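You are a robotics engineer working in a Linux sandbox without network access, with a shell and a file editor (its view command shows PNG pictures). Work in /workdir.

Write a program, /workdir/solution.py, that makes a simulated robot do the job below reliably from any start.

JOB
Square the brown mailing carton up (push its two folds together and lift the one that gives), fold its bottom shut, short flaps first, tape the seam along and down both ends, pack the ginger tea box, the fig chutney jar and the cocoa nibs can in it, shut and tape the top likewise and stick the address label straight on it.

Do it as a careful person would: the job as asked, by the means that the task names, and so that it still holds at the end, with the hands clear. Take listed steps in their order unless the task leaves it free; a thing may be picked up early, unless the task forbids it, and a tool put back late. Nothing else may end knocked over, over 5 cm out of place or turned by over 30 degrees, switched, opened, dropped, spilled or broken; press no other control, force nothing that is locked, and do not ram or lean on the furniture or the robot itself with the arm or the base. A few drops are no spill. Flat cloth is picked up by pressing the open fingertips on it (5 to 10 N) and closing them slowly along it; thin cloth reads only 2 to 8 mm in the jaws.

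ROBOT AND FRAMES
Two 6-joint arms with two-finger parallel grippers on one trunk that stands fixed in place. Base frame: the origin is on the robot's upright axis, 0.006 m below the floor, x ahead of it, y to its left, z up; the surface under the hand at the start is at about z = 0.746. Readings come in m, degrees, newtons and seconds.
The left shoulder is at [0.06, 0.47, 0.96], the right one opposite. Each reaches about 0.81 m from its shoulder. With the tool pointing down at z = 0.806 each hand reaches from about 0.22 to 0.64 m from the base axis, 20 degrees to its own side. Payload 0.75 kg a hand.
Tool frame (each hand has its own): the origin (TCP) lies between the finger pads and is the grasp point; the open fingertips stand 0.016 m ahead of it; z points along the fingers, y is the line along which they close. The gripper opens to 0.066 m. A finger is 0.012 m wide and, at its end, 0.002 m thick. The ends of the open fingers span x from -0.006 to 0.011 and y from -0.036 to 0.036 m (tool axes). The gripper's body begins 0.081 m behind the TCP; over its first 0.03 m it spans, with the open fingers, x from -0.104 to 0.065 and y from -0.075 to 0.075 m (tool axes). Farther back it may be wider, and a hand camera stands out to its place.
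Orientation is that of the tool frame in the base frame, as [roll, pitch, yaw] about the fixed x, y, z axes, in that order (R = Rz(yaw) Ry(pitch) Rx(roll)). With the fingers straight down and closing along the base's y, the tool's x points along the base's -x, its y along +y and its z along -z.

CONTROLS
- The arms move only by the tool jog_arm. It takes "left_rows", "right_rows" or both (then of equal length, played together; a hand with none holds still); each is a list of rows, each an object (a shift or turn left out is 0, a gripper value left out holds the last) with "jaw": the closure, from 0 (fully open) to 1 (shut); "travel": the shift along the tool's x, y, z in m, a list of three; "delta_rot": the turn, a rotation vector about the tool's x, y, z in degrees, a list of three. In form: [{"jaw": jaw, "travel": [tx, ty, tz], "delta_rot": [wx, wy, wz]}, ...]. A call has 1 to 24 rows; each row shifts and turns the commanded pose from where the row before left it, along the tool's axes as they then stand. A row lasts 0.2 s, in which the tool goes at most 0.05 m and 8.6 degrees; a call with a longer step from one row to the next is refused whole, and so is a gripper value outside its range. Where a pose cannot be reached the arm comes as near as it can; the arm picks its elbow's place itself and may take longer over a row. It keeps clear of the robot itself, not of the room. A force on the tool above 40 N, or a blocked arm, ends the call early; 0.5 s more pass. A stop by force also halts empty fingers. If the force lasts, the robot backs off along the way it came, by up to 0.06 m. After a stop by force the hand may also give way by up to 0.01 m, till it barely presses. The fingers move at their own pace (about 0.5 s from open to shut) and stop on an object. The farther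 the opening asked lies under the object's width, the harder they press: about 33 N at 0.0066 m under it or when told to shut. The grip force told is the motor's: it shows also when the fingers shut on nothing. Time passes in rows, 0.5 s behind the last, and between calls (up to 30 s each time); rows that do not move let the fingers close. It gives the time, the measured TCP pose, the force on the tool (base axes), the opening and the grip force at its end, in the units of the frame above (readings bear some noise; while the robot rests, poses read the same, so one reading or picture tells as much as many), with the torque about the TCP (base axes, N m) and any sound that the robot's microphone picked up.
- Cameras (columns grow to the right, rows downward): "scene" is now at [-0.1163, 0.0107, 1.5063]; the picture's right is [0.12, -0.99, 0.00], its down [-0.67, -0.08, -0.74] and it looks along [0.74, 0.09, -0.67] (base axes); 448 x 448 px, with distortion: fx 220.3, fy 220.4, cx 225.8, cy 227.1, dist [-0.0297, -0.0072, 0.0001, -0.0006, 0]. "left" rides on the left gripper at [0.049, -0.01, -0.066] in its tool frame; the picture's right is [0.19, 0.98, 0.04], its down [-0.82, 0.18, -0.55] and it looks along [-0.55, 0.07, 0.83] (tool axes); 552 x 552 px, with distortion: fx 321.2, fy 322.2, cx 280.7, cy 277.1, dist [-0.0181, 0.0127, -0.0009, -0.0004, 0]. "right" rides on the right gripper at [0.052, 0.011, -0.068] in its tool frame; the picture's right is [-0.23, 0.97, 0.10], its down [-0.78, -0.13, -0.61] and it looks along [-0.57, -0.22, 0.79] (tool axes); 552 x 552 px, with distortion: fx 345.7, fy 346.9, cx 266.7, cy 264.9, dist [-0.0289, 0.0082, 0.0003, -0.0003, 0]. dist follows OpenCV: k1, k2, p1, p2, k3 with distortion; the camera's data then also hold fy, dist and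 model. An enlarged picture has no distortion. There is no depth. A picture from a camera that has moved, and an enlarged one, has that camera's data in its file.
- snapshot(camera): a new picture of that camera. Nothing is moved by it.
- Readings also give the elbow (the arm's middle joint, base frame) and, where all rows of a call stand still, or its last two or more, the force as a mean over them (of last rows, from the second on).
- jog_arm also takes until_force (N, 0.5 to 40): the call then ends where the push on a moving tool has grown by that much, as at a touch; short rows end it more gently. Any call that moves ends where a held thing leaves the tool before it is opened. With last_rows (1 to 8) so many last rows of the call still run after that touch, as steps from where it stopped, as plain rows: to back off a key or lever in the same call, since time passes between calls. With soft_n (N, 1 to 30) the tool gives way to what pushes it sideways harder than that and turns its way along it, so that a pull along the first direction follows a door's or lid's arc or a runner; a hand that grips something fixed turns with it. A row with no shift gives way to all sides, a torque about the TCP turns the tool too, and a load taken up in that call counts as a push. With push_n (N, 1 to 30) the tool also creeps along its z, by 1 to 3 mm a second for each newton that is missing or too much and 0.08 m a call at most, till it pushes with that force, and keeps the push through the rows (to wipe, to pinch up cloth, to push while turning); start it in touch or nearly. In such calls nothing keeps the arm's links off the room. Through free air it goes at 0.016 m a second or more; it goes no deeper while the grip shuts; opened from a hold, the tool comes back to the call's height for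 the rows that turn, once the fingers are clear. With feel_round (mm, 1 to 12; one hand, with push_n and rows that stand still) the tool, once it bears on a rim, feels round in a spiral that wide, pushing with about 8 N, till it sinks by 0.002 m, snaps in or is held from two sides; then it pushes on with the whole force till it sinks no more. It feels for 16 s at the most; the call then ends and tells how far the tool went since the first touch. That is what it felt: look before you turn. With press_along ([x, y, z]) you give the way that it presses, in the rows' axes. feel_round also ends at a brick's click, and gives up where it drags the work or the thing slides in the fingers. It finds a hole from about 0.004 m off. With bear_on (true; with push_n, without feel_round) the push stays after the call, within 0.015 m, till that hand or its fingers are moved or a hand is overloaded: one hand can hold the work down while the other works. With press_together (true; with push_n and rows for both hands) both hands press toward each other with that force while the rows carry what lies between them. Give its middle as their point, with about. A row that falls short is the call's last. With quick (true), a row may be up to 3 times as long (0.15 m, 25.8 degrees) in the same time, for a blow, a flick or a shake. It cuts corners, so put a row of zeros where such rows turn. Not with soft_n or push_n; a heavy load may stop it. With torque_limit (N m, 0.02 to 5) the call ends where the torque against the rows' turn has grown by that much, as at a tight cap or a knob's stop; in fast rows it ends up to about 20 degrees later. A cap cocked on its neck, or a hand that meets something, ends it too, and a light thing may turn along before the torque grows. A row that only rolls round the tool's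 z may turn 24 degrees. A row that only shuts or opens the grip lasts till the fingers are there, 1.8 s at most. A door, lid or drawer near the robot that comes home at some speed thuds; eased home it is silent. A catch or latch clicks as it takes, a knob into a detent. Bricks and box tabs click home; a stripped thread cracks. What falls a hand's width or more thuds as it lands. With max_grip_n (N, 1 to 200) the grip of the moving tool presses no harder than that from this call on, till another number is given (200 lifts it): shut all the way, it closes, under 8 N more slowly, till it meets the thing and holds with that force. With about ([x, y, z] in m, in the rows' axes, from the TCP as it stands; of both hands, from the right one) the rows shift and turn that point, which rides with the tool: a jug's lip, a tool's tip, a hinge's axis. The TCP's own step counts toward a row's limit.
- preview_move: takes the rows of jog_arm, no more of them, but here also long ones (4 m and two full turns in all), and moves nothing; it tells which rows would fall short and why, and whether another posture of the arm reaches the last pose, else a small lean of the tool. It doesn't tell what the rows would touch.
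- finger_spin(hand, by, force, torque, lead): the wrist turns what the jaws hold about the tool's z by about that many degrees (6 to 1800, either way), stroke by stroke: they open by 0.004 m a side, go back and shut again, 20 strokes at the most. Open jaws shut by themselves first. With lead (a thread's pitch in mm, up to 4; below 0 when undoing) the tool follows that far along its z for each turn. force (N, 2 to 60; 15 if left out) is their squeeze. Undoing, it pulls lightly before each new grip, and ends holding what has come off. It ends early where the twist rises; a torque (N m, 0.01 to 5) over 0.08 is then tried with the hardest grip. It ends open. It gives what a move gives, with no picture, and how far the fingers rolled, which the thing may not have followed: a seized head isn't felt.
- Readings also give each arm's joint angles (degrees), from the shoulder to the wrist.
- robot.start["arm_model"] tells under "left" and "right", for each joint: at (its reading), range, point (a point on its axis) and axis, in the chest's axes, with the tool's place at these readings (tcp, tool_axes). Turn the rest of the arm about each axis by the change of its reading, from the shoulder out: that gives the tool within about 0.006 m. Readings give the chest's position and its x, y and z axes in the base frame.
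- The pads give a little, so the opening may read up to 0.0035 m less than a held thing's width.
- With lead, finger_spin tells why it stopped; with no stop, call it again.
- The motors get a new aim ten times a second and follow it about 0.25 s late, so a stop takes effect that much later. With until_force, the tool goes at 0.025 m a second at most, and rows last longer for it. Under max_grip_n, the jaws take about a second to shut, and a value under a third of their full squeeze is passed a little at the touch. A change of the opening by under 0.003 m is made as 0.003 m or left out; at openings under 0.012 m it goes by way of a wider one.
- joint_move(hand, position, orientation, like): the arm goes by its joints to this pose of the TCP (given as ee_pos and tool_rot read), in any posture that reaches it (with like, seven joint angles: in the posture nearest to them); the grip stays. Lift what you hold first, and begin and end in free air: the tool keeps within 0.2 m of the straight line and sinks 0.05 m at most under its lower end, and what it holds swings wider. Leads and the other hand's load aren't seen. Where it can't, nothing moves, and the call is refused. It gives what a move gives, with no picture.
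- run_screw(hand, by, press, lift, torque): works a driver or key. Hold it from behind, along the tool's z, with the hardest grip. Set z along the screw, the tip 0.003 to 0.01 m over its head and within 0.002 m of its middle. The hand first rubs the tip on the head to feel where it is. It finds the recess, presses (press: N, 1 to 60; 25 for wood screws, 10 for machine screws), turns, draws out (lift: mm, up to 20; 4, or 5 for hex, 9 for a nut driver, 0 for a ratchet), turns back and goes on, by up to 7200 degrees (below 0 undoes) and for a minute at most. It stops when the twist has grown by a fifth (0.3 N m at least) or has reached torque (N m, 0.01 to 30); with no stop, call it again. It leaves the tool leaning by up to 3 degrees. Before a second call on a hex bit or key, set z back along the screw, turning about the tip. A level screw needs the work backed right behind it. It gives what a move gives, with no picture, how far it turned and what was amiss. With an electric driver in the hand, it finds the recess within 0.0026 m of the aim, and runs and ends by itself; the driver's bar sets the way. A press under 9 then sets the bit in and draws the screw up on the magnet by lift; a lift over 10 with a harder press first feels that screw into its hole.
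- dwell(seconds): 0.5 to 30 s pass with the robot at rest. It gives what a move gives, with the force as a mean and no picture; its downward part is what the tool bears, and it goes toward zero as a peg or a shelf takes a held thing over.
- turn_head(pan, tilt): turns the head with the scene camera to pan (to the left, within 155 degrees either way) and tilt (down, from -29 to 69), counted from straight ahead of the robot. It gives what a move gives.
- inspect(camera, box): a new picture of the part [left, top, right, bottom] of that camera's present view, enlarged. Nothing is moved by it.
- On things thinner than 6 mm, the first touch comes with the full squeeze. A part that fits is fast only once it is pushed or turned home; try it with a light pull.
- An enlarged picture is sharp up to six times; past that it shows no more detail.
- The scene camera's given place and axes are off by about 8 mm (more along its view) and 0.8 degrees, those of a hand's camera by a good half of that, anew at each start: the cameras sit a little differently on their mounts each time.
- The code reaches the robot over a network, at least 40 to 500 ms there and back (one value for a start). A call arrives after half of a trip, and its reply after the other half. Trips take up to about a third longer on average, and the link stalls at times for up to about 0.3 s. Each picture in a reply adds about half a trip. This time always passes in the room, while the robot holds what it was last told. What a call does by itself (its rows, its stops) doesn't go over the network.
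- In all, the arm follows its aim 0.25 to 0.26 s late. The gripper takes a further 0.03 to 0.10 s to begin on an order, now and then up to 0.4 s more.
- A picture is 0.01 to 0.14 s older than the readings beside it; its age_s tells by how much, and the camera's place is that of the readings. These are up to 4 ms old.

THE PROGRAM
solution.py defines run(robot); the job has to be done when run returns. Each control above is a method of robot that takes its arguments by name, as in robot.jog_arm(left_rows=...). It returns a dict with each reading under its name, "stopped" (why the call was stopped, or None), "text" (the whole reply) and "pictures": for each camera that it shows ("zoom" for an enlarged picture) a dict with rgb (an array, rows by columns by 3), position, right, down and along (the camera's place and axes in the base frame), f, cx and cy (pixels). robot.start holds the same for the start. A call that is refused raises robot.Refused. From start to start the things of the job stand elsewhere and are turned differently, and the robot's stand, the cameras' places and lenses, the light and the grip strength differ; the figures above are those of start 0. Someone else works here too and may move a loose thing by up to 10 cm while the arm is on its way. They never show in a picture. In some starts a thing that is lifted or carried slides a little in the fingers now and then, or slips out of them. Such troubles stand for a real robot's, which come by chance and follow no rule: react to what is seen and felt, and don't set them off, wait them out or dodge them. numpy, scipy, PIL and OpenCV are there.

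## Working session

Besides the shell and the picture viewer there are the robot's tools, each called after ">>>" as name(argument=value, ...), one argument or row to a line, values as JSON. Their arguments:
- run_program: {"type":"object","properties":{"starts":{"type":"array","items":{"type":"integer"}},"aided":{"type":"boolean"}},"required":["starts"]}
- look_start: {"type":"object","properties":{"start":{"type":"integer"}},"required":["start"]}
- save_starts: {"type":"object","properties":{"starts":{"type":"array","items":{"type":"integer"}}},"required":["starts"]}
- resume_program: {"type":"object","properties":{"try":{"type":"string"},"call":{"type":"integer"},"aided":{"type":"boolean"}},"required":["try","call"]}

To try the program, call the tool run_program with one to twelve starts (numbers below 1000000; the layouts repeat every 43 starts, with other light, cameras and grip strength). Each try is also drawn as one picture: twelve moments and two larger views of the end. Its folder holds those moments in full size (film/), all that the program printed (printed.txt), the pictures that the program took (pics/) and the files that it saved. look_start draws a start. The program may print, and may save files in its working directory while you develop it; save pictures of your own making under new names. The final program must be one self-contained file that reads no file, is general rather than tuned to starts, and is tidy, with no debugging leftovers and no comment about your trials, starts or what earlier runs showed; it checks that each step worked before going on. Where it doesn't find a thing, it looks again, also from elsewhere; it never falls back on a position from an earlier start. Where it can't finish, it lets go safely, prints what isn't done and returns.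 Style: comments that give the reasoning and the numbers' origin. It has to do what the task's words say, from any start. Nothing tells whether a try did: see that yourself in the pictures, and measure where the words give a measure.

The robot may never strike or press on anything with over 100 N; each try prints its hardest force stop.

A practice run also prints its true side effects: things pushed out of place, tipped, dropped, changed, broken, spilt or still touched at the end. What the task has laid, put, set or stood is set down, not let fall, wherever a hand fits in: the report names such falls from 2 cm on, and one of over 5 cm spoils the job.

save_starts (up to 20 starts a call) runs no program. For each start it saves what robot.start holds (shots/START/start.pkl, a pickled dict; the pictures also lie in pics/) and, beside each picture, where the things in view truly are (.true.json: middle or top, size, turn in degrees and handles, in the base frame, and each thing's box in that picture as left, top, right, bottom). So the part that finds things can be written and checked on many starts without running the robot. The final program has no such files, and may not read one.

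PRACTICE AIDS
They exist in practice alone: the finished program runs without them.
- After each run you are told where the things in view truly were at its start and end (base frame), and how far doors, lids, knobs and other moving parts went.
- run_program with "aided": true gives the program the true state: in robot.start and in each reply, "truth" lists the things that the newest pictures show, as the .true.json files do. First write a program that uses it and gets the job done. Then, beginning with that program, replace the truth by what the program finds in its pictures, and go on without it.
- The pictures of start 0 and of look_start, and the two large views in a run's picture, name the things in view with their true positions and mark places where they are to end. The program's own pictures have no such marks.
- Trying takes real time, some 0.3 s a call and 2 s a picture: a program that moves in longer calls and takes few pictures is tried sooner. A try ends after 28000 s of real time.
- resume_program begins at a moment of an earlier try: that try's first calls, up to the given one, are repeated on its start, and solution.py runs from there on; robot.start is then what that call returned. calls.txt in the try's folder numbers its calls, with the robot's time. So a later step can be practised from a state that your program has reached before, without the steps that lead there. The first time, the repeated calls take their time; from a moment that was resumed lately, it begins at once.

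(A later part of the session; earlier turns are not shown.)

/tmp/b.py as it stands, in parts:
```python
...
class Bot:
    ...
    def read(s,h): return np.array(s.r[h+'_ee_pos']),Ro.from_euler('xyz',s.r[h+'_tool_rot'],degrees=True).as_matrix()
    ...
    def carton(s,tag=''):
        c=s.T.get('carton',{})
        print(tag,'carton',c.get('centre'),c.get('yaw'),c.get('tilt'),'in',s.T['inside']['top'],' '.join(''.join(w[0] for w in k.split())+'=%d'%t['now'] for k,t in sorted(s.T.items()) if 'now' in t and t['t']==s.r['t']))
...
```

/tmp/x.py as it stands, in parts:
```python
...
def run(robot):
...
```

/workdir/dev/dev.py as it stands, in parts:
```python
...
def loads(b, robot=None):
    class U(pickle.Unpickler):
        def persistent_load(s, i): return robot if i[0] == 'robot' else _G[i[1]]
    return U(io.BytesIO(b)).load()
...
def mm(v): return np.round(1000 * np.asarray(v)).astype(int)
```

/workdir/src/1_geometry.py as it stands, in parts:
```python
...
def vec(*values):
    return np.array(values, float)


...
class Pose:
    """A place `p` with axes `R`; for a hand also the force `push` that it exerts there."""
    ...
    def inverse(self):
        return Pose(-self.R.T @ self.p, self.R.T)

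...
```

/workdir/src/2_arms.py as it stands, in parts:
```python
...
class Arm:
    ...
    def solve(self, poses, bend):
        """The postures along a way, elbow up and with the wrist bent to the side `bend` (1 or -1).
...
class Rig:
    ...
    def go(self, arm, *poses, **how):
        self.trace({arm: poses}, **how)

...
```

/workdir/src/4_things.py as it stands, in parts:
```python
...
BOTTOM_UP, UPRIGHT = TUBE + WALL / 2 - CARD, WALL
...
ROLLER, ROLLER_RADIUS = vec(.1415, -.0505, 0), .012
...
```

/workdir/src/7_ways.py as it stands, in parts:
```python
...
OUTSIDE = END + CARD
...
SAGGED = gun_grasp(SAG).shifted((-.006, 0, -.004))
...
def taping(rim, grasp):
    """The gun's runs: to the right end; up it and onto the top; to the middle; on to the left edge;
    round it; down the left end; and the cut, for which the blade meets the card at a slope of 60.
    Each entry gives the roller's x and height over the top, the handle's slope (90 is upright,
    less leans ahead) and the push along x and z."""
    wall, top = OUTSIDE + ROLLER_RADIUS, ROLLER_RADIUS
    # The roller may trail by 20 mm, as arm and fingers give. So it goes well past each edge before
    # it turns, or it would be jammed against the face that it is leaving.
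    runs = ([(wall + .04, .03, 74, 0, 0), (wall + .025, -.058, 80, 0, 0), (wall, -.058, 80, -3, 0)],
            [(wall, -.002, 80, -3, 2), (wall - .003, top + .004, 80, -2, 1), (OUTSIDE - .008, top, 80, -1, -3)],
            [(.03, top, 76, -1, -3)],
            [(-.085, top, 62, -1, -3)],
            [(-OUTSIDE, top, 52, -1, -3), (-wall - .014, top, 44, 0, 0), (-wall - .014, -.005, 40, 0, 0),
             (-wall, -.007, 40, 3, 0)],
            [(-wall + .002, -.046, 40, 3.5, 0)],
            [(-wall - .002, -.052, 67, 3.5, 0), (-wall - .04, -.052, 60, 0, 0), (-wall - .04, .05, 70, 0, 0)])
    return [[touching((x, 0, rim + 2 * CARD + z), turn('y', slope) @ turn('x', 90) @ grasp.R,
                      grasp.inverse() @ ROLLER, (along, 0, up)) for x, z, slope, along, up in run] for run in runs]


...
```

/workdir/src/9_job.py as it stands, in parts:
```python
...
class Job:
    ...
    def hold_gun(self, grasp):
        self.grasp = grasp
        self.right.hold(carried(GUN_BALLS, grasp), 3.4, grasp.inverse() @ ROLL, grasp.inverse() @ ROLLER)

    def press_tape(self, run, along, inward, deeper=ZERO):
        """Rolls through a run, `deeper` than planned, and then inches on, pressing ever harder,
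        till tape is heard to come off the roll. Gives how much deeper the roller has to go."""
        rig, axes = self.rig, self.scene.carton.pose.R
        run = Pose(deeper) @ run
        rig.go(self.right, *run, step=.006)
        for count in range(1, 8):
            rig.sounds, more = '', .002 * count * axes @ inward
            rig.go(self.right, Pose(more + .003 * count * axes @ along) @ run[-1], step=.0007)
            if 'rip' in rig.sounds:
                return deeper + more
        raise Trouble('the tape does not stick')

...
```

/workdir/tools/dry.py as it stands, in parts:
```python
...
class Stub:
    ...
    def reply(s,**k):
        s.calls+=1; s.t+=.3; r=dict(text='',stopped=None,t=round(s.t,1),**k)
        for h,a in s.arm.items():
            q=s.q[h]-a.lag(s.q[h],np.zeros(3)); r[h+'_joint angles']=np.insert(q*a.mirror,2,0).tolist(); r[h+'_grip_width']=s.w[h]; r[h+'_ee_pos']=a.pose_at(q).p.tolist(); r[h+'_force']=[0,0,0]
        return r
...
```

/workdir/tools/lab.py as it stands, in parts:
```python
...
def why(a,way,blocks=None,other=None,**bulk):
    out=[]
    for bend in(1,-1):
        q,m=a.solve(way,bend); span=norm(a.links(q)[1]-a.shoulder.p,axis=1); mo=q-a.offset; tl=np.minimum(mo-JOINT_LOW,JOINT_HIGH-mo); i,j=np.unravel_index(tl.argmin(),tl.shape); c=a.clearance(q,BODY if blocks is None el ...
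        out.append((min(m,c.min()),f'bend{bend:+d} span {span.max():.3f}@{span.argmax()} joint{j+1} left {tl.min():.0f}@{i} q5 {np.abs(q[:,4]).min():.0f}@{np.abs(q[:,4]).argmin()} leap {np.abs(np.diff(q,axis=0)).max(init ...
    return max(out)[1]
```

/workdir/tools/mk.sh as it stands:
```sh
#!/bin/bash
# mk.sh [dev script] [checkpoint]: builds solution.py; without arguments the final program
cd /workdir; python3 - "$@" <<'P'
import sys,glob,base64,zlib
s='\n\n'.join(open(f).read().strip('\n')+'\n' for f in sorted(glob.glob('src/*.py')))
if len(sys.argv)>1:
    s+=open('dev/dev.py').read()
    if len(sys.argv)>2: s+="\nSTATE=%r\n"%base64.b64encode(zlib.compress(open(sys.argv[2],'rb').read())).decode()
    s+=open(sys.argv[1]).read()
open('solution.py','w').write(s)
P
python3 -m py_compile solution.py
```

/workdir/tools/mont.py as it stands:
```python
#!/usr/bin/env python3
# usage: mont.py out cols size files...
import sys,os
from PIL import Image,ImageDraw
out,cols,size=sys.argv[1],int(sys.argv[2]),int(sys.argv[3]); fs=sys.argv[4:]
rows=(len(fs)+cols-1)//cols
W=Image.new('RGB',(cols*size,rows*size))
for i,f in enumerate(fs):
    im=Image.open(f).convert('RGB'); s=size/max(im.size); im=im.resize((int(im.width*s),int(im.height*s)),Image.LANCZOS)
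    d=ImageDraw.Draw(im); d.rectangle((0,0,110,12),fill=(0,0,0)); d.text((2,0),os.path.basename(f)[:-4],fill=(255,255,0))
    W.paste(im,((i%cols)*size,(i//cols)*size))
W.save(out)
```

```bash
cd /workdir && sed -i "s/r=dict(text='',stopped/r=dict(text='taken heard rip snap',stopped/" tools/dry.py && OMP_NUM_THREADS=1 tools/dry.py 16 | grep -E "enter|==|TROUBLE|Error|gap"; tail -3 tools/lab.py; cat > /tmp/a.py <<'E'
import sys; sys.path.insert(0,'/workdir/tools'); from lab import *
job,n,T,k=loads(open('/workdir/runs/064_start16/ck06_133.pkl','rb').read()); F=job.scene.carton.pose; job.hold_gun(SAGGED)
for rim in (BOTTOM_UP,UPRIGHT):
    way=F@sum(taping(rim,SAGGED),[]); print(why(job.right,way))
    for b in (1,-1): print(np.round(job.right.solve(way,b)[0][[0,2,5,6,7,8,9,11,12,13,15]]).astype(int).tolist())
E
python3 /tmp/a.py
```

```text
  133 enter left 0.020 #1 [ -57.   36.   62.  129.  -39. -117.]
  135 enter right 0.001 #0 [ 32. -29. 119. 144. -44.  26.]
  146 enter left 0.014 #3 [ -46.   52.   50.  106.  -56. -137.]
gap [127 126 108 108  56  26  24  10   9   9   9  16  88]
  163 enter right 0.020 #0 [  -9.    3.  141.  122.  -15. -100.]
  169 enter right 0.020 #0 [  -7.    6.  105.   24.   79. -117.]
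  173 enter left 0.020 #0 [-60.  18.  87.  -9.  51.  21.]
== dry 16: 45 calls, 10 pics, sim 120 s, cpu 1 s
        q,m=a.solve(way,bend); span=norm(a.links(q)[1]-a.shoulder.p,axis=1); mo=q-a.offset; tl=np.minimum(mo-JOINT_LOW,JOINT_HIGH-mo); i,j=np.unravel_index(tl.argmin(),tl.shape); c=a.clearance(q,BODY if blocks is None else blocks,other,**bulk)
        out.append((min(m,c.min()),f'bend{bend:+d} span {span.max():.3f}@{span.argmax()} joint{j+1} left {tl.min():.0f}@{i} q5 {np.abs(q[:,4]).min():.0f}@{np.abs(q[:,4]).argmin()} leap {np.abs(np.diff(q,axis=0)).max(initial=0):.0f} clear {c.min():.3f}@{c.argmin()}'))
    return max(out)[1]
bend-1 span 0.594@10 joint5 left 5@10 q5 26@1 leap 33 clear 0.018@10
[[32, -29, 119, -36, 44, -154], [34, -26, 133, -48, 30, -131], [39, -27, 120, -39, 44, -142], [58, -16, 112, -52, 58, -124], [76, 13, 81, -59, 80, -124], [80, 29, 62, -62, 90, -133], [83, 45, 38, -66, 99, -146], [83, 45, 44, -67, 98, -143], [83, 45, 52, -67, 95, -136], [77, 18, 85, -59, 74, -112], [79, 22, 59, -55, 86, -128]]
[[32, -29, 119, 144, -44, 26], [34, -26, 133, 132, -30, 49], [39, -27, 120, 141, -44, 38], [58, -16, 112, 128, -58, 56], [76, 13, 81, 121, -80, 56], [80, 29, 62, 118, -90, 47], [83, 45, 38, 114, -99, 34], [83, 45, 44, 113, -98, 37], [83, 45, 52, 113, -95, 44], [77, 18, 85, 121, -74, 68], [79, 22, 59, 125, -86, 52]]
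bend+1 span 0.577@10 joint3 left 16@1 q5 17@1 leap 38 clear 0.040@10
[[32, -27, 132, -48, 33, -139], [34, -19, 143, -79, 23, -97], [39, -24, 132, -52, 34, -125], [58, -13, 123, -61, 50, -110], [76, 16, 91, -61, 74, -113], [80, 30, 72, -63, 85, -122], [83, 45, 51, -65, 93, -133], [83, 47, 54, -66, 93, -132], [83, 49, 58, -66, 91, -127], [77, 22, 92, -62, 69, -101], [79, 21, 73, -56, 78, -117]]
[[32, -27, 132, 132, -33, 41], [34, -19, 143, 101, -23, 83], [39, -24, 132, 128, -34, 55], [58, -13, 123, 119, -50, 70], [76, 16, 91, 119, -74, 67], [80, 30, 72, 117, -85, 58], [83, 45, 51, 115, -93, 47], [83, 47, 54, 114, -93, 48], [83, 49, 58, 114, -91, 53], [77, 22, 92, 118, -69, 79], [79, 21, 73, 124, -78, 63]]
```

```bash
cd /workdir && python3 - <<'E'
import sys; sys.path.insert(0,'tools'); from ed import *
sub("""[(-OUTSIDE, top, 52, -1, -3), (-wall - .014, top, 44, 0, 0), (-wall - .014, -.005, 40, 0, 0),
             (-wall, -.007, 40, 3, 0)],
            [(-wall + .002, -.046, 40, 3.5, 0)],""","""[(-OUTSIDE, top, 56, -1, -3), (-wall - .014, top, 53, 0, 0), (-wall - .014, -.005, 50, 0, 0),
             (-wall, -.007, 46, 3, 0)],
            [(-wall + .002, -.046, 44, 3.5, 0)],""")
E
tools/mk.sh /tmp/x.py runs/064_start16/ck06_133.pkl;  OMP_NUM_THREADS=1 tools/dry.py 16 | grep -E "enter|==|TROUBLE|Error|gap"
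```

```text
  133 enter left 0.020 #1 [ -57.   36.   62.  129.  -39. -117.]
  135 enter right 0.020 #0 [  32.  -29.  119.  -36.   44. -154.]
  146 enter left 0.014 #3 [ -46.   52.   50.  106.  -56. -137.]
gap [127 126 108 108  56  26  24   9   9   9  10  16  88]
  162 enter right 0.020 #0 [  -9.    3.  141.  122.  -15. -100.]
  170 enter right 0.020 #0 [  -7.    6.  105.   24.   79. -117.]
  174 enter left 0.020 #0 [-60.  18.  87.  -9.  51.  21.]
== dry 16: 46 calls, 10 pics, sim 131 s, cpu 2 s
```

>>> resume_program(
  try="064_start16",
  call=133,
  aided=true,
)

```text
start 16: the program ran to its end; ended at 482 s after 43 calls; force stops 0; side effects: parcel gun is still touched; parcel back bottom is still touched; picture: runs/068_start16/film.png
truly, at the start (base frame, m): brown mailing carton middle [0.44, -0.133, 0.739], turned -101.0 degrees; ginger tea box middle [0.271, 0.129, 0.766], turned -34.0 degrees; brown mailing carton inside top [0.396, -0.124, 0.815], turned -101.0 degrees; fig chutney jar middle [0.41, 0.119, 0.77], turned -80.0 degrees; cocoa nibs can middle [0.339, 0.207, 0.77], turned -114.0 degrees; address label middle [0.537, 0.135, 0.812], turned -70.0 degrees; brown mailing carton front bottom flap middle [0.352, -0.116, 0.739], turned to 0.0 degrees (shut 90.0, open 0.0); brown mailing carton back bottom flap middle [0.324, -0.263, 0.748], turned to 0.0 degrees (shut 90.0, open 0.0); brown mailing carton back wall middle [0.412, -0.28, 0.748], turned to 178.0 degrees (shut 90.0, open 0.0); brown mailing carton left bottom flap middle [0.363, -0.082, 0.745], turned to 0.0 degrees (shut 90.0, open 0.0); brown mailing carton left wall middle [0.446, -0.098, 0.745], turned to 2.0 degrees (shut 90.0, open 0.0); brown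 mailing carton front top flap middle [0.527, -0.149, 0.739], turned to 0.0 degrees (shut 90.0, open 0.0); brown mailing carton back top flap middle [0.499, -0.296, 0.748], turned to 0.0 degrees (shut 90.0, open 0.0); brown mailing carton left top flap middle [0.53, -0.114, 0.745], turned to 0.0 degrees (shut 90.0, open 0.0); label feeder middle [0.561, 0.144, 0.774], turned -70.0 degrees; carton leaflet middle [0.695, -0.222, 0.87], turned -92.0 degrees
truly, at the end (base frame, m): brown mailing carton middle [0.279, -0.235, 0.863], turned -76.0 degrees; ginger tea box middle [0.455, 0.241, 0.766], turned 60.0 degrees; brown mailing carton inside top [0.354, -0.216, 0.908], turned -76.0 degrees; fig chutney jar middle [0.234, 0.183, 0.77], turned 86.0 degrees; cocoa nibs can middle [0.339, 0.207, 0.77], turned -114.0 degrees; address label middle [0.537, 0.135, 0.812], turned -70.0 degrees; brown mailing carton back bottom flap middle [0.391, -0.206, 0.914], turned to 90.2 degrees (shut 90.0, open 0.0); brown mailing carton left bottom flap middle [0.336, -0.144, 0.91], turned to 89.9 degrees (shut 90.0, open 0.0); red tape gun middle [0.305, -0.042, 0.99], turned -79.0 degrees; brown mailing carton back wall middle [0.428, -0.196, 0.863], turned to 90.1 degrees (shut 90.0, open 0.0); brown mailing carton left wall middle [0.326, -0.107, 0.863], turned to 89.9 degrees (shut 90.0, open 0.0); brown mailing carton front bottom flap middle [0.316, -0.225, 0.914], turned to 90.2 degrees (shut 90.0, open 0.0); brown mailing carton right bottom flap middle [0.372, -0.287, 0.91], turned to 89.9 degrees (shut 90.0, open 0.0); brown mailing carton left top flap middle [0.326, -0.107, 0.778], turned to -0.0 degrees (shut 90.0, open 0.0); brown mailing carton right wall middle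 [0.382, -0.324, 0.863], turned to 89.9 degrees (shut 90.0, open 0.0); brown mailing carton front top flap middle [0.28, -0.235, 0.775], turned to 1.4 degrees (shut 90.0, open 0.0)
truly, parts that move: brown mailing carton front bottom flap turns from 90 (shut) to 0 (open) degrees: 0 at the start, 0 to 90.3 on the way, 90.2 at the end; brown mailing carton back bottom flap turns from 90 (shut) to 0 (open) degrees: 0 at the start, 0 to 90.3 on the way, 90.2 at the end; brown mailing carton back wall turns from 90 (shut) to 0 (open) degrees: 178 at the start, 90.1 to 178 on the way, 90.1 at the end; brown mailing carton left bottom flap turns from 90 (shut) to 0 (open) degrees: 0 at the start, 0 to 90 on the way, 89.9 at the end; brown mailing carton left wall turns from 90 (shut) to 0 (open) degrees: 2 at the start, 2 to 89.9 on the way, 89.9 at the end; brown mailing carton front top flap turns from 90 (shut) to 0 (open) degrees: 0 at the start, 0 to 2 on the way, 1.4 at the end; brown mailing carton back top flap turns from 90 (shut) to 0 (open) degrees: 0 at the start, 0 to 0 on the way, 0 at the end; brown mailing carton left top flap turns from 90 (shut) to 0 (open) degrees: 0 at the start, 0 to 0 on the way, -0 at the end
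  133 enter left 0.020 #1 [ -57.   36.   62.  129.  -39. -117.]
  135 enter right 0.020 #0 [  32.  -29.  119.  -36.   44. -154.]
139 aim [126   0 122] is [123   4 123] w 0.0218 wall [-113   -4  126] -75.0
141 aim [124   0 124] is [121   4 125] w 0.0218 wall [-113   -4  126] -75.0
   TXT 142 heard: rip
143 aim [122   0 128] is [119   3 128] w 0.0218 wall [-113   -4  126] -75.0
   TXT 144 heard: rip
144 aim [102   0 192] is [ 97   1 191] w 0.0218 wall [-113   -4  126] -75.0
   TXT 145 heard: rip
146 aim [ 99   0 190] is [ 95   1 191] w 0.0218 wall [-113   -4  126] -75.0
   TXT 147 heard: rip, rip
147 aim [ 30   0 190] is [ 28   0 190] w 0.0218 wall [-113   -4  126] -75.0
  148 enter left 0.014 #3 [ -46.   52.   50.  106.  -56. -137.]
   TXT 151 heard: rip, rip, rip
152 aim [-85   0 192] is [-88   0 189] w 0.0218 wall [-110   -2  126] -76.0
154 aim [-88   0 190] is [-92   0 189] w 0.0218 wall [-110   -2  126] -76.0
   TXT 155 heard: rip
156 aim [-91   0 187] is [-95   1 189] w 0.0218 wall [-110   -2  126] -76.0
157 aim [-126    0  169] is [-119   -5  169] w 0.0218 wall [-110   -2  126] -76.0
159 aim [-124    0  166] is [-118   -6  166] w 0.0218 wall [-110   -2  126] -76.0
   TXT 160 heard: rip
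161 aim [-122    0  163] is [-116   -6  163] w 0.0218 wall [-110   -2  126] -76.0
   TXT 162 heard: rip
162 aim [-120    0  134] is [-113   -6  136] w 0.0222 wall [-110   -2  126] -76.0
164 aim [-118    0  131] is [-112   -6  133] w 0.0222 wall [-110   -2  126] -76.0
   TXT 165 heard: snap
166 aim [-116    0  128] is [-110   -6  130] w 0.0226 wall [-110   -2  126] -76.0
168 aim [-114    0  124] is [-109   -5  129] w 0.0226 wall [-110   -2  126] -76.0
170 aim [-112    0  121] is [-107   -5  127] w 0.0226 wall [-109   -2  126] -76.0
172 aim [-110    0  118] is [-105   -5  125] w 0.023 wall [-109   -2  126] -76.0
174 aim [-108    0  115] is [-104   -3  125] w 0.023 wall [-108   -3  126] -76.0
176 aim [-106    0  112] is [-104   -2  125] w 0.023 wall [-108   -3  126] -76.0
TROUBLE the tape does not stick [('extra', 1794), ('start_tape', 1625), ('press_tape', 1609)]
```

```bash
cd /workdir/runs/068_start16 && ../../tools/mont.py /tmp/m.png 5 320 s146* s156* s161* s164* s166*; python3 -c "
import cv2,numpy as np
i=cv2.imread('/tmp/m.png'); cv2.imwrite('/tmp/m.png',np.uint8(255*(i/255)**.7))"; cat > /tmp/a.py <<'E'
import sys; sys.path.insert(0,'/workdir/tools'); from lab import *
job,n,T,k=loads(open('/workdir/runs/064_start16/ck06_133.pkl','rb').read()); F=job.scene.carton.pose
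for n,name,v,L,Rh,T in loads(open('shots.pkl','rb').read()):
    G=Rh@SAGGED.inverse(); t=T['red tape gun']; c=G.inverse()@vec(*t['centre']); h=G.inverse()@vec(*t['handles'][0])-vec(-.094,-.018,0); r=c+(c-h)*1.5*vec(0,1,1)
    print(n,'centre',mm(c),'handle',mm(h),'roller',mm(F.inverse()@(G@(ROLLER+r))),'foot',mm(t['foot_top_z'][0]-F.p[2]))
E
python3 /tmp/a.py
```

```text
141 centre [0 0 0] handle [ 1 -1  1] roller [123   5 125] foot 110
143 centre [0 0 0] handle [ 1 -2  1] roller [123   4 129] foot 114
146 centre [0 0 0] handle [ 1 -1  1] roller [ 98   2 191] foot 176
154 centre [-1  0  1] handle [ 0 -1  1] roller [-91   0 191] foot 174
156 centre [-1  0  1] handle [ 1 -1  1] roller [-93   0 191] foot 174
159 centre [ 1 -3  2] handle [1 2 0] roller [-124  -10  159] foot 145
161 centre [ 1 -3  2] handle [0 2 1] roller [-122   -9  156] foot 141
164 centre [ 1 -5  2] handle [1 3 0] roller [-122  -12  120] foot 108
166 centre [ 1 -5  3] handle [ 0  4 -1] roller [-122  -15  115] foot 103
168 centre [ 1 -5  2] handle [ 0  5 -1] roller [-122  -13  114] foot 102
170 centre [ 1 -6  3] handle [0 4 0] roller [-121  -13  110] foot 99
172 centre [ 1 -6  3] handle [0 6 0] roller [-120  -13  106] foot 95
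174 centre [ 1 -6  4] handle [0 5 0] roller [-119  -13  107] foot 95
176 centre [ 1 -7  4] handle [ 1  5 -1] roller [-119  -14  106] foot 95
```

View /tmp/m.png

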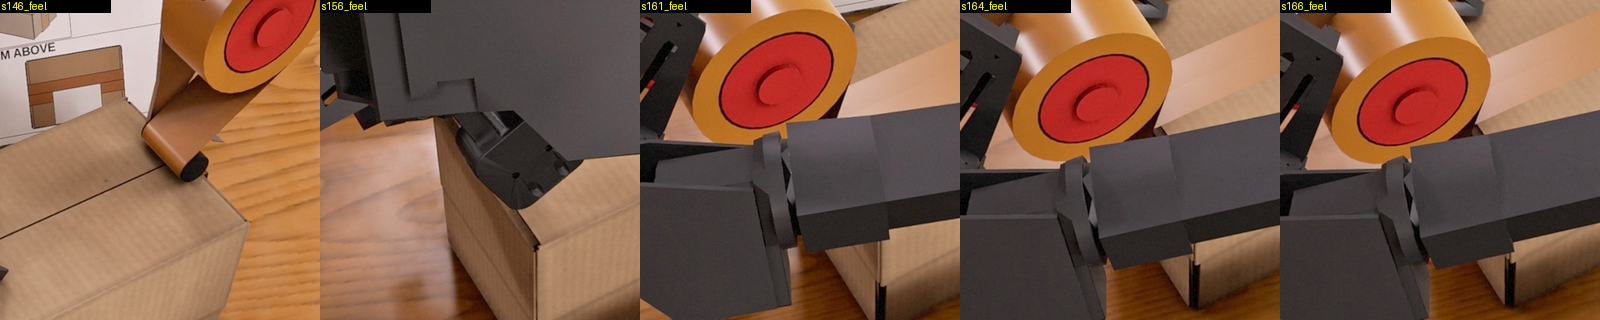

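```bash
cd /workdir && python3 - <<'E'
import sys; sys.path.insert(0,'tools'); from ed import *
sub("""        for count in range(1, 8):
            rig.sounds, more = '', .002 * count * axes @ inward
            rig.go(self.right, Pose(more + .003 * count * axes @ along) @ run[-1], step=.0007)
            if 'rip' in rig.sounds:
""","""        for count in range(7):
            # It takes about 6 mm of new tape to make a sound.
            rig.sounds, more = '', .002 * count * axes @ inward
            rig.go(self.right, Pose(more + (.008 + .003 * count) * axes @ along) @ run[-1], step=.0012)
            if 'rip' in rig.sounds or 'snap' in rig.sounds:
""")
sub("""(-wall, -.007, 46, 3, 0)],
            [(-wall + .002, -.046, 44, 3.5, 0)],
            [(-wall - .002, -.052, 67, 3.5, 0), (-wall - .04, -.052, 60, 0, 0)""","""(-wall, -.005, 45, 2.5, 0)],
            [(-wall + .001, -.038, 42, 2.7, 0)],
            [(-wall, -.05, 64, 3, 0), (-wall - .04, -.052, 60, 0, 0)""")
sub("(-wall - .014, -.005, 50, 0, 0)","(-wall - .014, -.003, 50, 0, 0)")
E
tools/mk.sh /tmp/x.py runs/064_start16/ck06_133.pkl;  OMP_NUM_THREADS=1 tools/dry.py 16 | grep -E "enter|==|TROUBLE|Error|gap"
```

```text
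  133 enter left 0.020 #1 [ -57.   36.   62.  129.  -39. -117.]
  135 enter right 0.020 #0 [  32.  -29.  119.  -36.   44. -154.]
  144 enter left 0.014 #3 [ -46.   52.   50.  106.  -56. -137.]
gap [127 125 108 108  56  27  24  11   9   9   9  17  88]
  157 enter right 0.020 #0 [  -9.    3.  141.  122.  -15. -100.]
  165 enter right 0.020 #0 [  -7.    6.  105.   24.   79. -117.]
  169 enter left 0.020 #0 [-60.  18.  87.  -9.  51.  21.]
== dry 16: 41 calls, 5 pics, sim 129 s, cpu 1 s
```

>>> resume_program(
  try="064_start16",
  call=133,
  aided=true,
)

```text
start 16: the program ran to its end; ended at 539 s after 54 calls; force stops 0; side effects: none; picture: runs/069_start16/film.png
truly, at the start (base frame, m): brown mailing carton middle [0.44, -0.133, 0.739], turned -101.0 degrees; ginger tea box middle [0.271, 0.129, 0.766], turned -34.0 degrees; brown mailing carton inside top [0.396, -0.124, 0.815], turned -101.0 degrees; fig chutney jar middle [0.41, 0.119, 0.77], turned -80.0 degrees; cocoa nibs can middle [0.339, 0.207, 0.77], turned -114.0 degrees; address label middle [0.537, 0.135, 0.812], turned -70.0 degrees; brown mailing carton front bottom flap middle [0.352, -0.116, 0.739], turned to 0.0 degrees (shut 90.0, open 0.0); brown mailing carton back bottom flap middle [0.324, -0.263, 0.748], turned to 0.0 degrees (shut 90.0, open 0.0); brown mailing carton back wall middle [0.412, -0.28, 0.748], turned to 178.0 degrees (shut 90.0, open 0.0); brown mailing carton left bottom flap middle [0.363, -0.082, 0.745], turned to 0.0 degrees (shut 90.0, open 0.0); brown mailing carton left wall middle [0.446, -0.098, 0.745], turned to 2.0 degrees (shut 90.0, open 0.0); brown mailing carton front top flap middle [0.527, -0.149, 0.739], turned to 0.0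 degrees (shut 90.0, open 0.0); brown mailing carton back top flap middle [0.499, -0.296, 0.748], turned to 0.0 degrees (shut 90.0, open 0.0); brown mailing carton left top flap middle [0.53, -0.114, 0.745], turned to 0.0 degrees (shut 90.0, open 0.0); label feeder middle [0.561, 0.144, 0.774], turned -70.0 degrees; carton leaflet middle [0.695, -0.222, 0.87], turned -92.0 degrees
truly, at the end (base frame, m): brown mailing carton middle [0.278, -0.233, 0.863], turned -76.0 degrees; ginger tea box middle [0.455, 0.241, 0.766], turned 60.0 degrees; brown mailing carton inside top [0.353, -0.214, 0.908], turned -76.0 degrees; fig chutney jar middle [0.234, 0.183, 0.77], turned 86.0 degrees; cocoa nibs can middle [0.339, 0.207, 0.77], turned -114.0 degrees; address label middle [0.537, 0.135, 0.812], turned -70.0 degrees; brown mailing carton right wall middle [0.381, -0.322, 0.863], turned to 89.9 degrees (shut 90.0, open 0.0); brown mailing carton left wall middle [0.325, -0.105, 0.863], turned to 89.9 degrees (shut 90.0, open 0.0); brown mailing carton right bottom flap middle [0.371, -0.285, 0.91], turned to 89.9 degrees (shut 90.0, open 0.0); brown mailing carton left bottom flap middle [0.334, -0.142, 0.91], turned to 89.9 degrees (shut 90.0, open 0.0); brown mailing carton right top flap middle [0.381, -0.322, 0.778], turned to 0.0 degrees (shut 90.0, open 0.0); brown mailing carton left top flap middle [0.325, -0.105, 0.778], turned to -0.0 degrees (shut 90.0, open 0.0); brown mailing carton front bottom flap middle [0.315, -0.223, 0.914], turned to 90.2 degrees (shut 90.0, open 0.0); brown mailing carton back bottom flap middle [0.39, -0.204, 0.914], turned to 90.2 degrees (shut 90.0, open 0.0); brown mailing carton back wall middle [0.427, -0.195, 0.863], turned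 to 90.1 degrees (shut 90.0, open 0.0); red tape gun middle [0.434, -0.575, 0.766], turned -35.0 degrees
truly, parts that move: brown mailing carton front bottom flap turns from 90 (shut) to 0 (open) degrees: 0 at the start, 0 to 90.3 on the way, 90.2 at the end; brown mailing carton back bottom flap turns from 90 (shut) to 0 (open) degrees: 0 at the start, 0 to 90.3 on the way, 90.2 at the end; brown mailing carton back wall turns from 90 (shut) to 0 (open) degrees: 178 at the start, 90.1 to 178 on the way, 90.1 at the end; brown mailing carton left bottom flap turns from 90 (shut) to 0 (open) degrees: 0 at the start, 0 to 90 on the way, 89.9 at the end; brown mailing carton left wall turns from 90 (shut) to 0 (open) degrees: 2 at the start, 2 to 89.9 on the way, 89.9 at the end; brown mailing carton front top flap turns from 90 (shut) to 0 (open) degrees: 0 at the start, 0 to 2 on the way, 1.3 at the end; brown mailing carton back top flap turns from 90 (shut) to 0 (open) degrees: 0 at the start, -0.1 to 0 on the way, -0.1 at the end; brown mailing carton left top flap turns from 90 (shut) to 0 (open) degrees: 0 at the start, 0 to 0 on the way, -0 at the end
6] -75.0
143 aim [ 96   0 191] is [ 92   0 191] w 0.0218 wall [-113   -4  126] -75.0
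   TXT 144 heard: rip
144 aim [ 93   0 190] is [ 91   1 191] w 0.0218 wall [-113   -4  126] -75.0
   TXT 145 heard: rip, rip
145 aim [ 30   0 190] is [ 27   1 190] w 0.0218 wall [-113   -4  126] -75.0
  146 enter left 0.014 #3 [ -46.   52.   50.  106.  -56. -137.]
   TXT 149 heard: rip, rip, rip
   TXT 150 heard: rip
150 aim [-85   0 192] is [-89  -1 189] w 0.0218 wall [-110   -2  126] -75.0
151 aim [-93   0 191] is [-97  -1 189] w 0.0218 wall [-110   -2  126] -75.0
   TXT 152 heard: rip
152 aim [-96   0 190] is [-100    0  190] w 0.0218 wall [-110   -2  126] -75.0
   TXT 153 heard: rip
153 aim [-126    0  173] is [-122   -5  175] w 0.0218 wall [-110   -2  126] -75.0
154 aim [-126    0  165] is [-120   -4  165] w 0.0218 wall [-110   -2  126] -75.0
155 aim [-124    0  162] is [-120   -5  162] w 0.0218 wall [-110   -2  126] -75.0
156 aim [-122    0  159] is [-118   -5  158] w 0.0218 wall [-110   -2  126] -75.0
157 aim [-120    0  156] is [-116   -4  155] w 0.0218 wall [-110   -2  126] -75.0
   TXT 158 heard: rip
158 aim [-118    0  153] is [-115   -4  152] w 0.0218 wall [-110   -2  126] -75.0
   TXT 159 heard: rip
159 aim [-117    0  142] is [-114   -4  142] w 0.0222 wall [-110   -2  126] -75.0
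160 aim [-117    0  133] is [-113   -5  134] w 0.0222 wall [-110   -2  126] -75.0
161 aim [-115    0  131] is [-113   -5  131] w 0.0222 wall [-110   -2  126] -75.0
162 aim [-113    0  128] is [-111   -5  128] w 0.0226 wall [-110   -2  126] -75.0
163 aim [-111    0  125] is [-107   -4  126] w 0.0226 wall [-110   -2  126] -75.0
   TXT 164 heard: snap
164 aim [-109    0  121] is [-107   -4  124] w 0.0226 wall [-110   -2  126] -75.0
166 aim [-150    0  229] is [-150   -1  226] w 0.023 wall [-108   -3  126] -75.0
167 aim [100   0 229] is [ 99   3 228] w 0.023 wall [-108   -3  126] -75.0
gap [127 125 124 108 108 108  56  26  23  21  10   9   9   9   9  10   9   9  10  10   9   9  14  89]
  168 enter right 0.020 #0 [  -9.    3.  141.  122.  -15. -100.]
  176 look tape gun(hand) q0.81 (0.434 -0.572 -36) moved [4. 0.]  err [0. 3.] -1 
  177 look carton q0.67 (0.353 -0.213 -76) moved [-2. -2.] rim=0.172 skew=90.8 near=76.1 far=67
        true tilt 90 yaw -76.0 mid [ 0.353 -0.214  0.863] front [0.278, -0.233, 0.863] bbf=90 bw=90 fbf=90 ftf=1 lbf=90 ltf=-0 lw=90 rbf=90 rw=90
  178 enter right 0.020 #0 [  -7.    6.  105.   24.   79. -117.]
  182 enter left 0.020 #0 [-60.  18.  87.  -9.  51.  21.]
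```

```bash
cd /workdir/runs/069_start16 && head -12 printed.txt | cut -c1-100; ../../tools/mont.py /tmp/m.png 5 320 s154* s157* s*end* s*box*; python3 -c "
import cv2,numpy as np
i=cv2.imread('/tmp/m.png'); cv2.imwrite('/tmp/m.png',np.uint8(255*(i/255)**.7))"; python3 /tmp/a.py
```

```text
  133 enter left 0.020 #1 [ -57.   36.   62.  129.  -39. -117.]
  135 enter right 0.020 #0 [  32.  -29.  119.  -36.   44. -154.]
139 aim [126   0 122] is [123   4 124] w 0.0218 wall [-113   -4  126] -75.0
140 aim [126   0 130] is [121   3 129] w 0.0218 wall [-113   -4  126] -75.0
   TXT 141 heard: rip
141 aim [124   0 132] is [119   4 132] w 0.0218 wall [-113   -4  126] -75.0
   TXT 142 heard: rip
142 aim [104   0 192] is [ 99  -1 191] w 0.0218 wall [-113   -4  126] -75.0
143 aim [ 96   0 191] is [ 92   0 191] w 0.0218 wall [-113   -4  126] -75.0
   TXT 144 heard: rip
144 aim [ 93   0 190] is [ 91   1 191] w 0.0218 wall [-113   -4  126] -75.0
   TXT 145 heard: rip, rip
187 centre [-155   -5 -232] handle [  -3   87 -221] roller [236 177 -16] foot 0Traceback (most recent call last):
  File "/workdir/runs/069_start16/../../tools/mont.py", line 9, in <module>
    im=Image.open(f).convert('RGB'); s=size/max(im.size); im=im.resize((int(im.width*s),int(im.height*s)),Image.LANCZOS)
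       ~~~~~~~~~~^^^
    fp = builtins.open(filename, "rb")
FileNotFoundError: [Errno 2] No such file or directory: 's154*'
```

View /tmp/m.png

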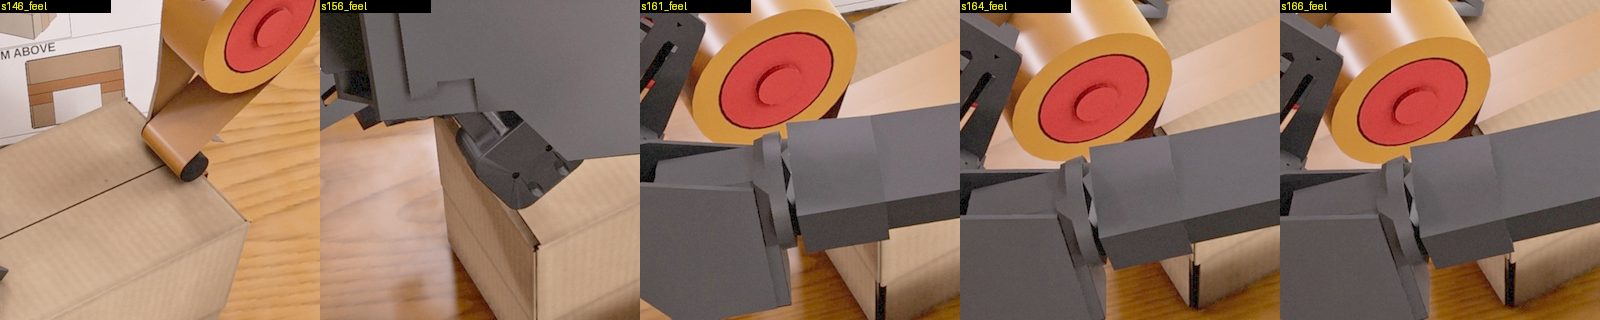

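```bash
cd /workdir/runs/069_start16 && ../../tools/mont.py /tmp/m.png 3 448 s*end* s*box*; python3 -c "
import cv2,numpy as np
i=cv2.imread('/tmp/m.png'); cv2.imwrite('/tmp/m.png',np.uint8(255*(i/255)**.7))"; sed -n 138,166p calls.txt | awk '{printf "%s:%s ", $1,$2}'
```

```text
138:415.8 139:420.8 140:422.9 141:424.5 142:428.2 143:430.4 144:432.1 145:435.4 146:437.2 147:440.6 148:442.6 149:448.1 150:449.5 151:451.6 152:453.2 153:457.9 154:460.1 155:461.6 156:463.1 157:464.7 158:466.2 159:467.8 160:469.9 161:471.5 162:473.0 163:474.6 164:476.1 165:481.6 166:486.1 
```

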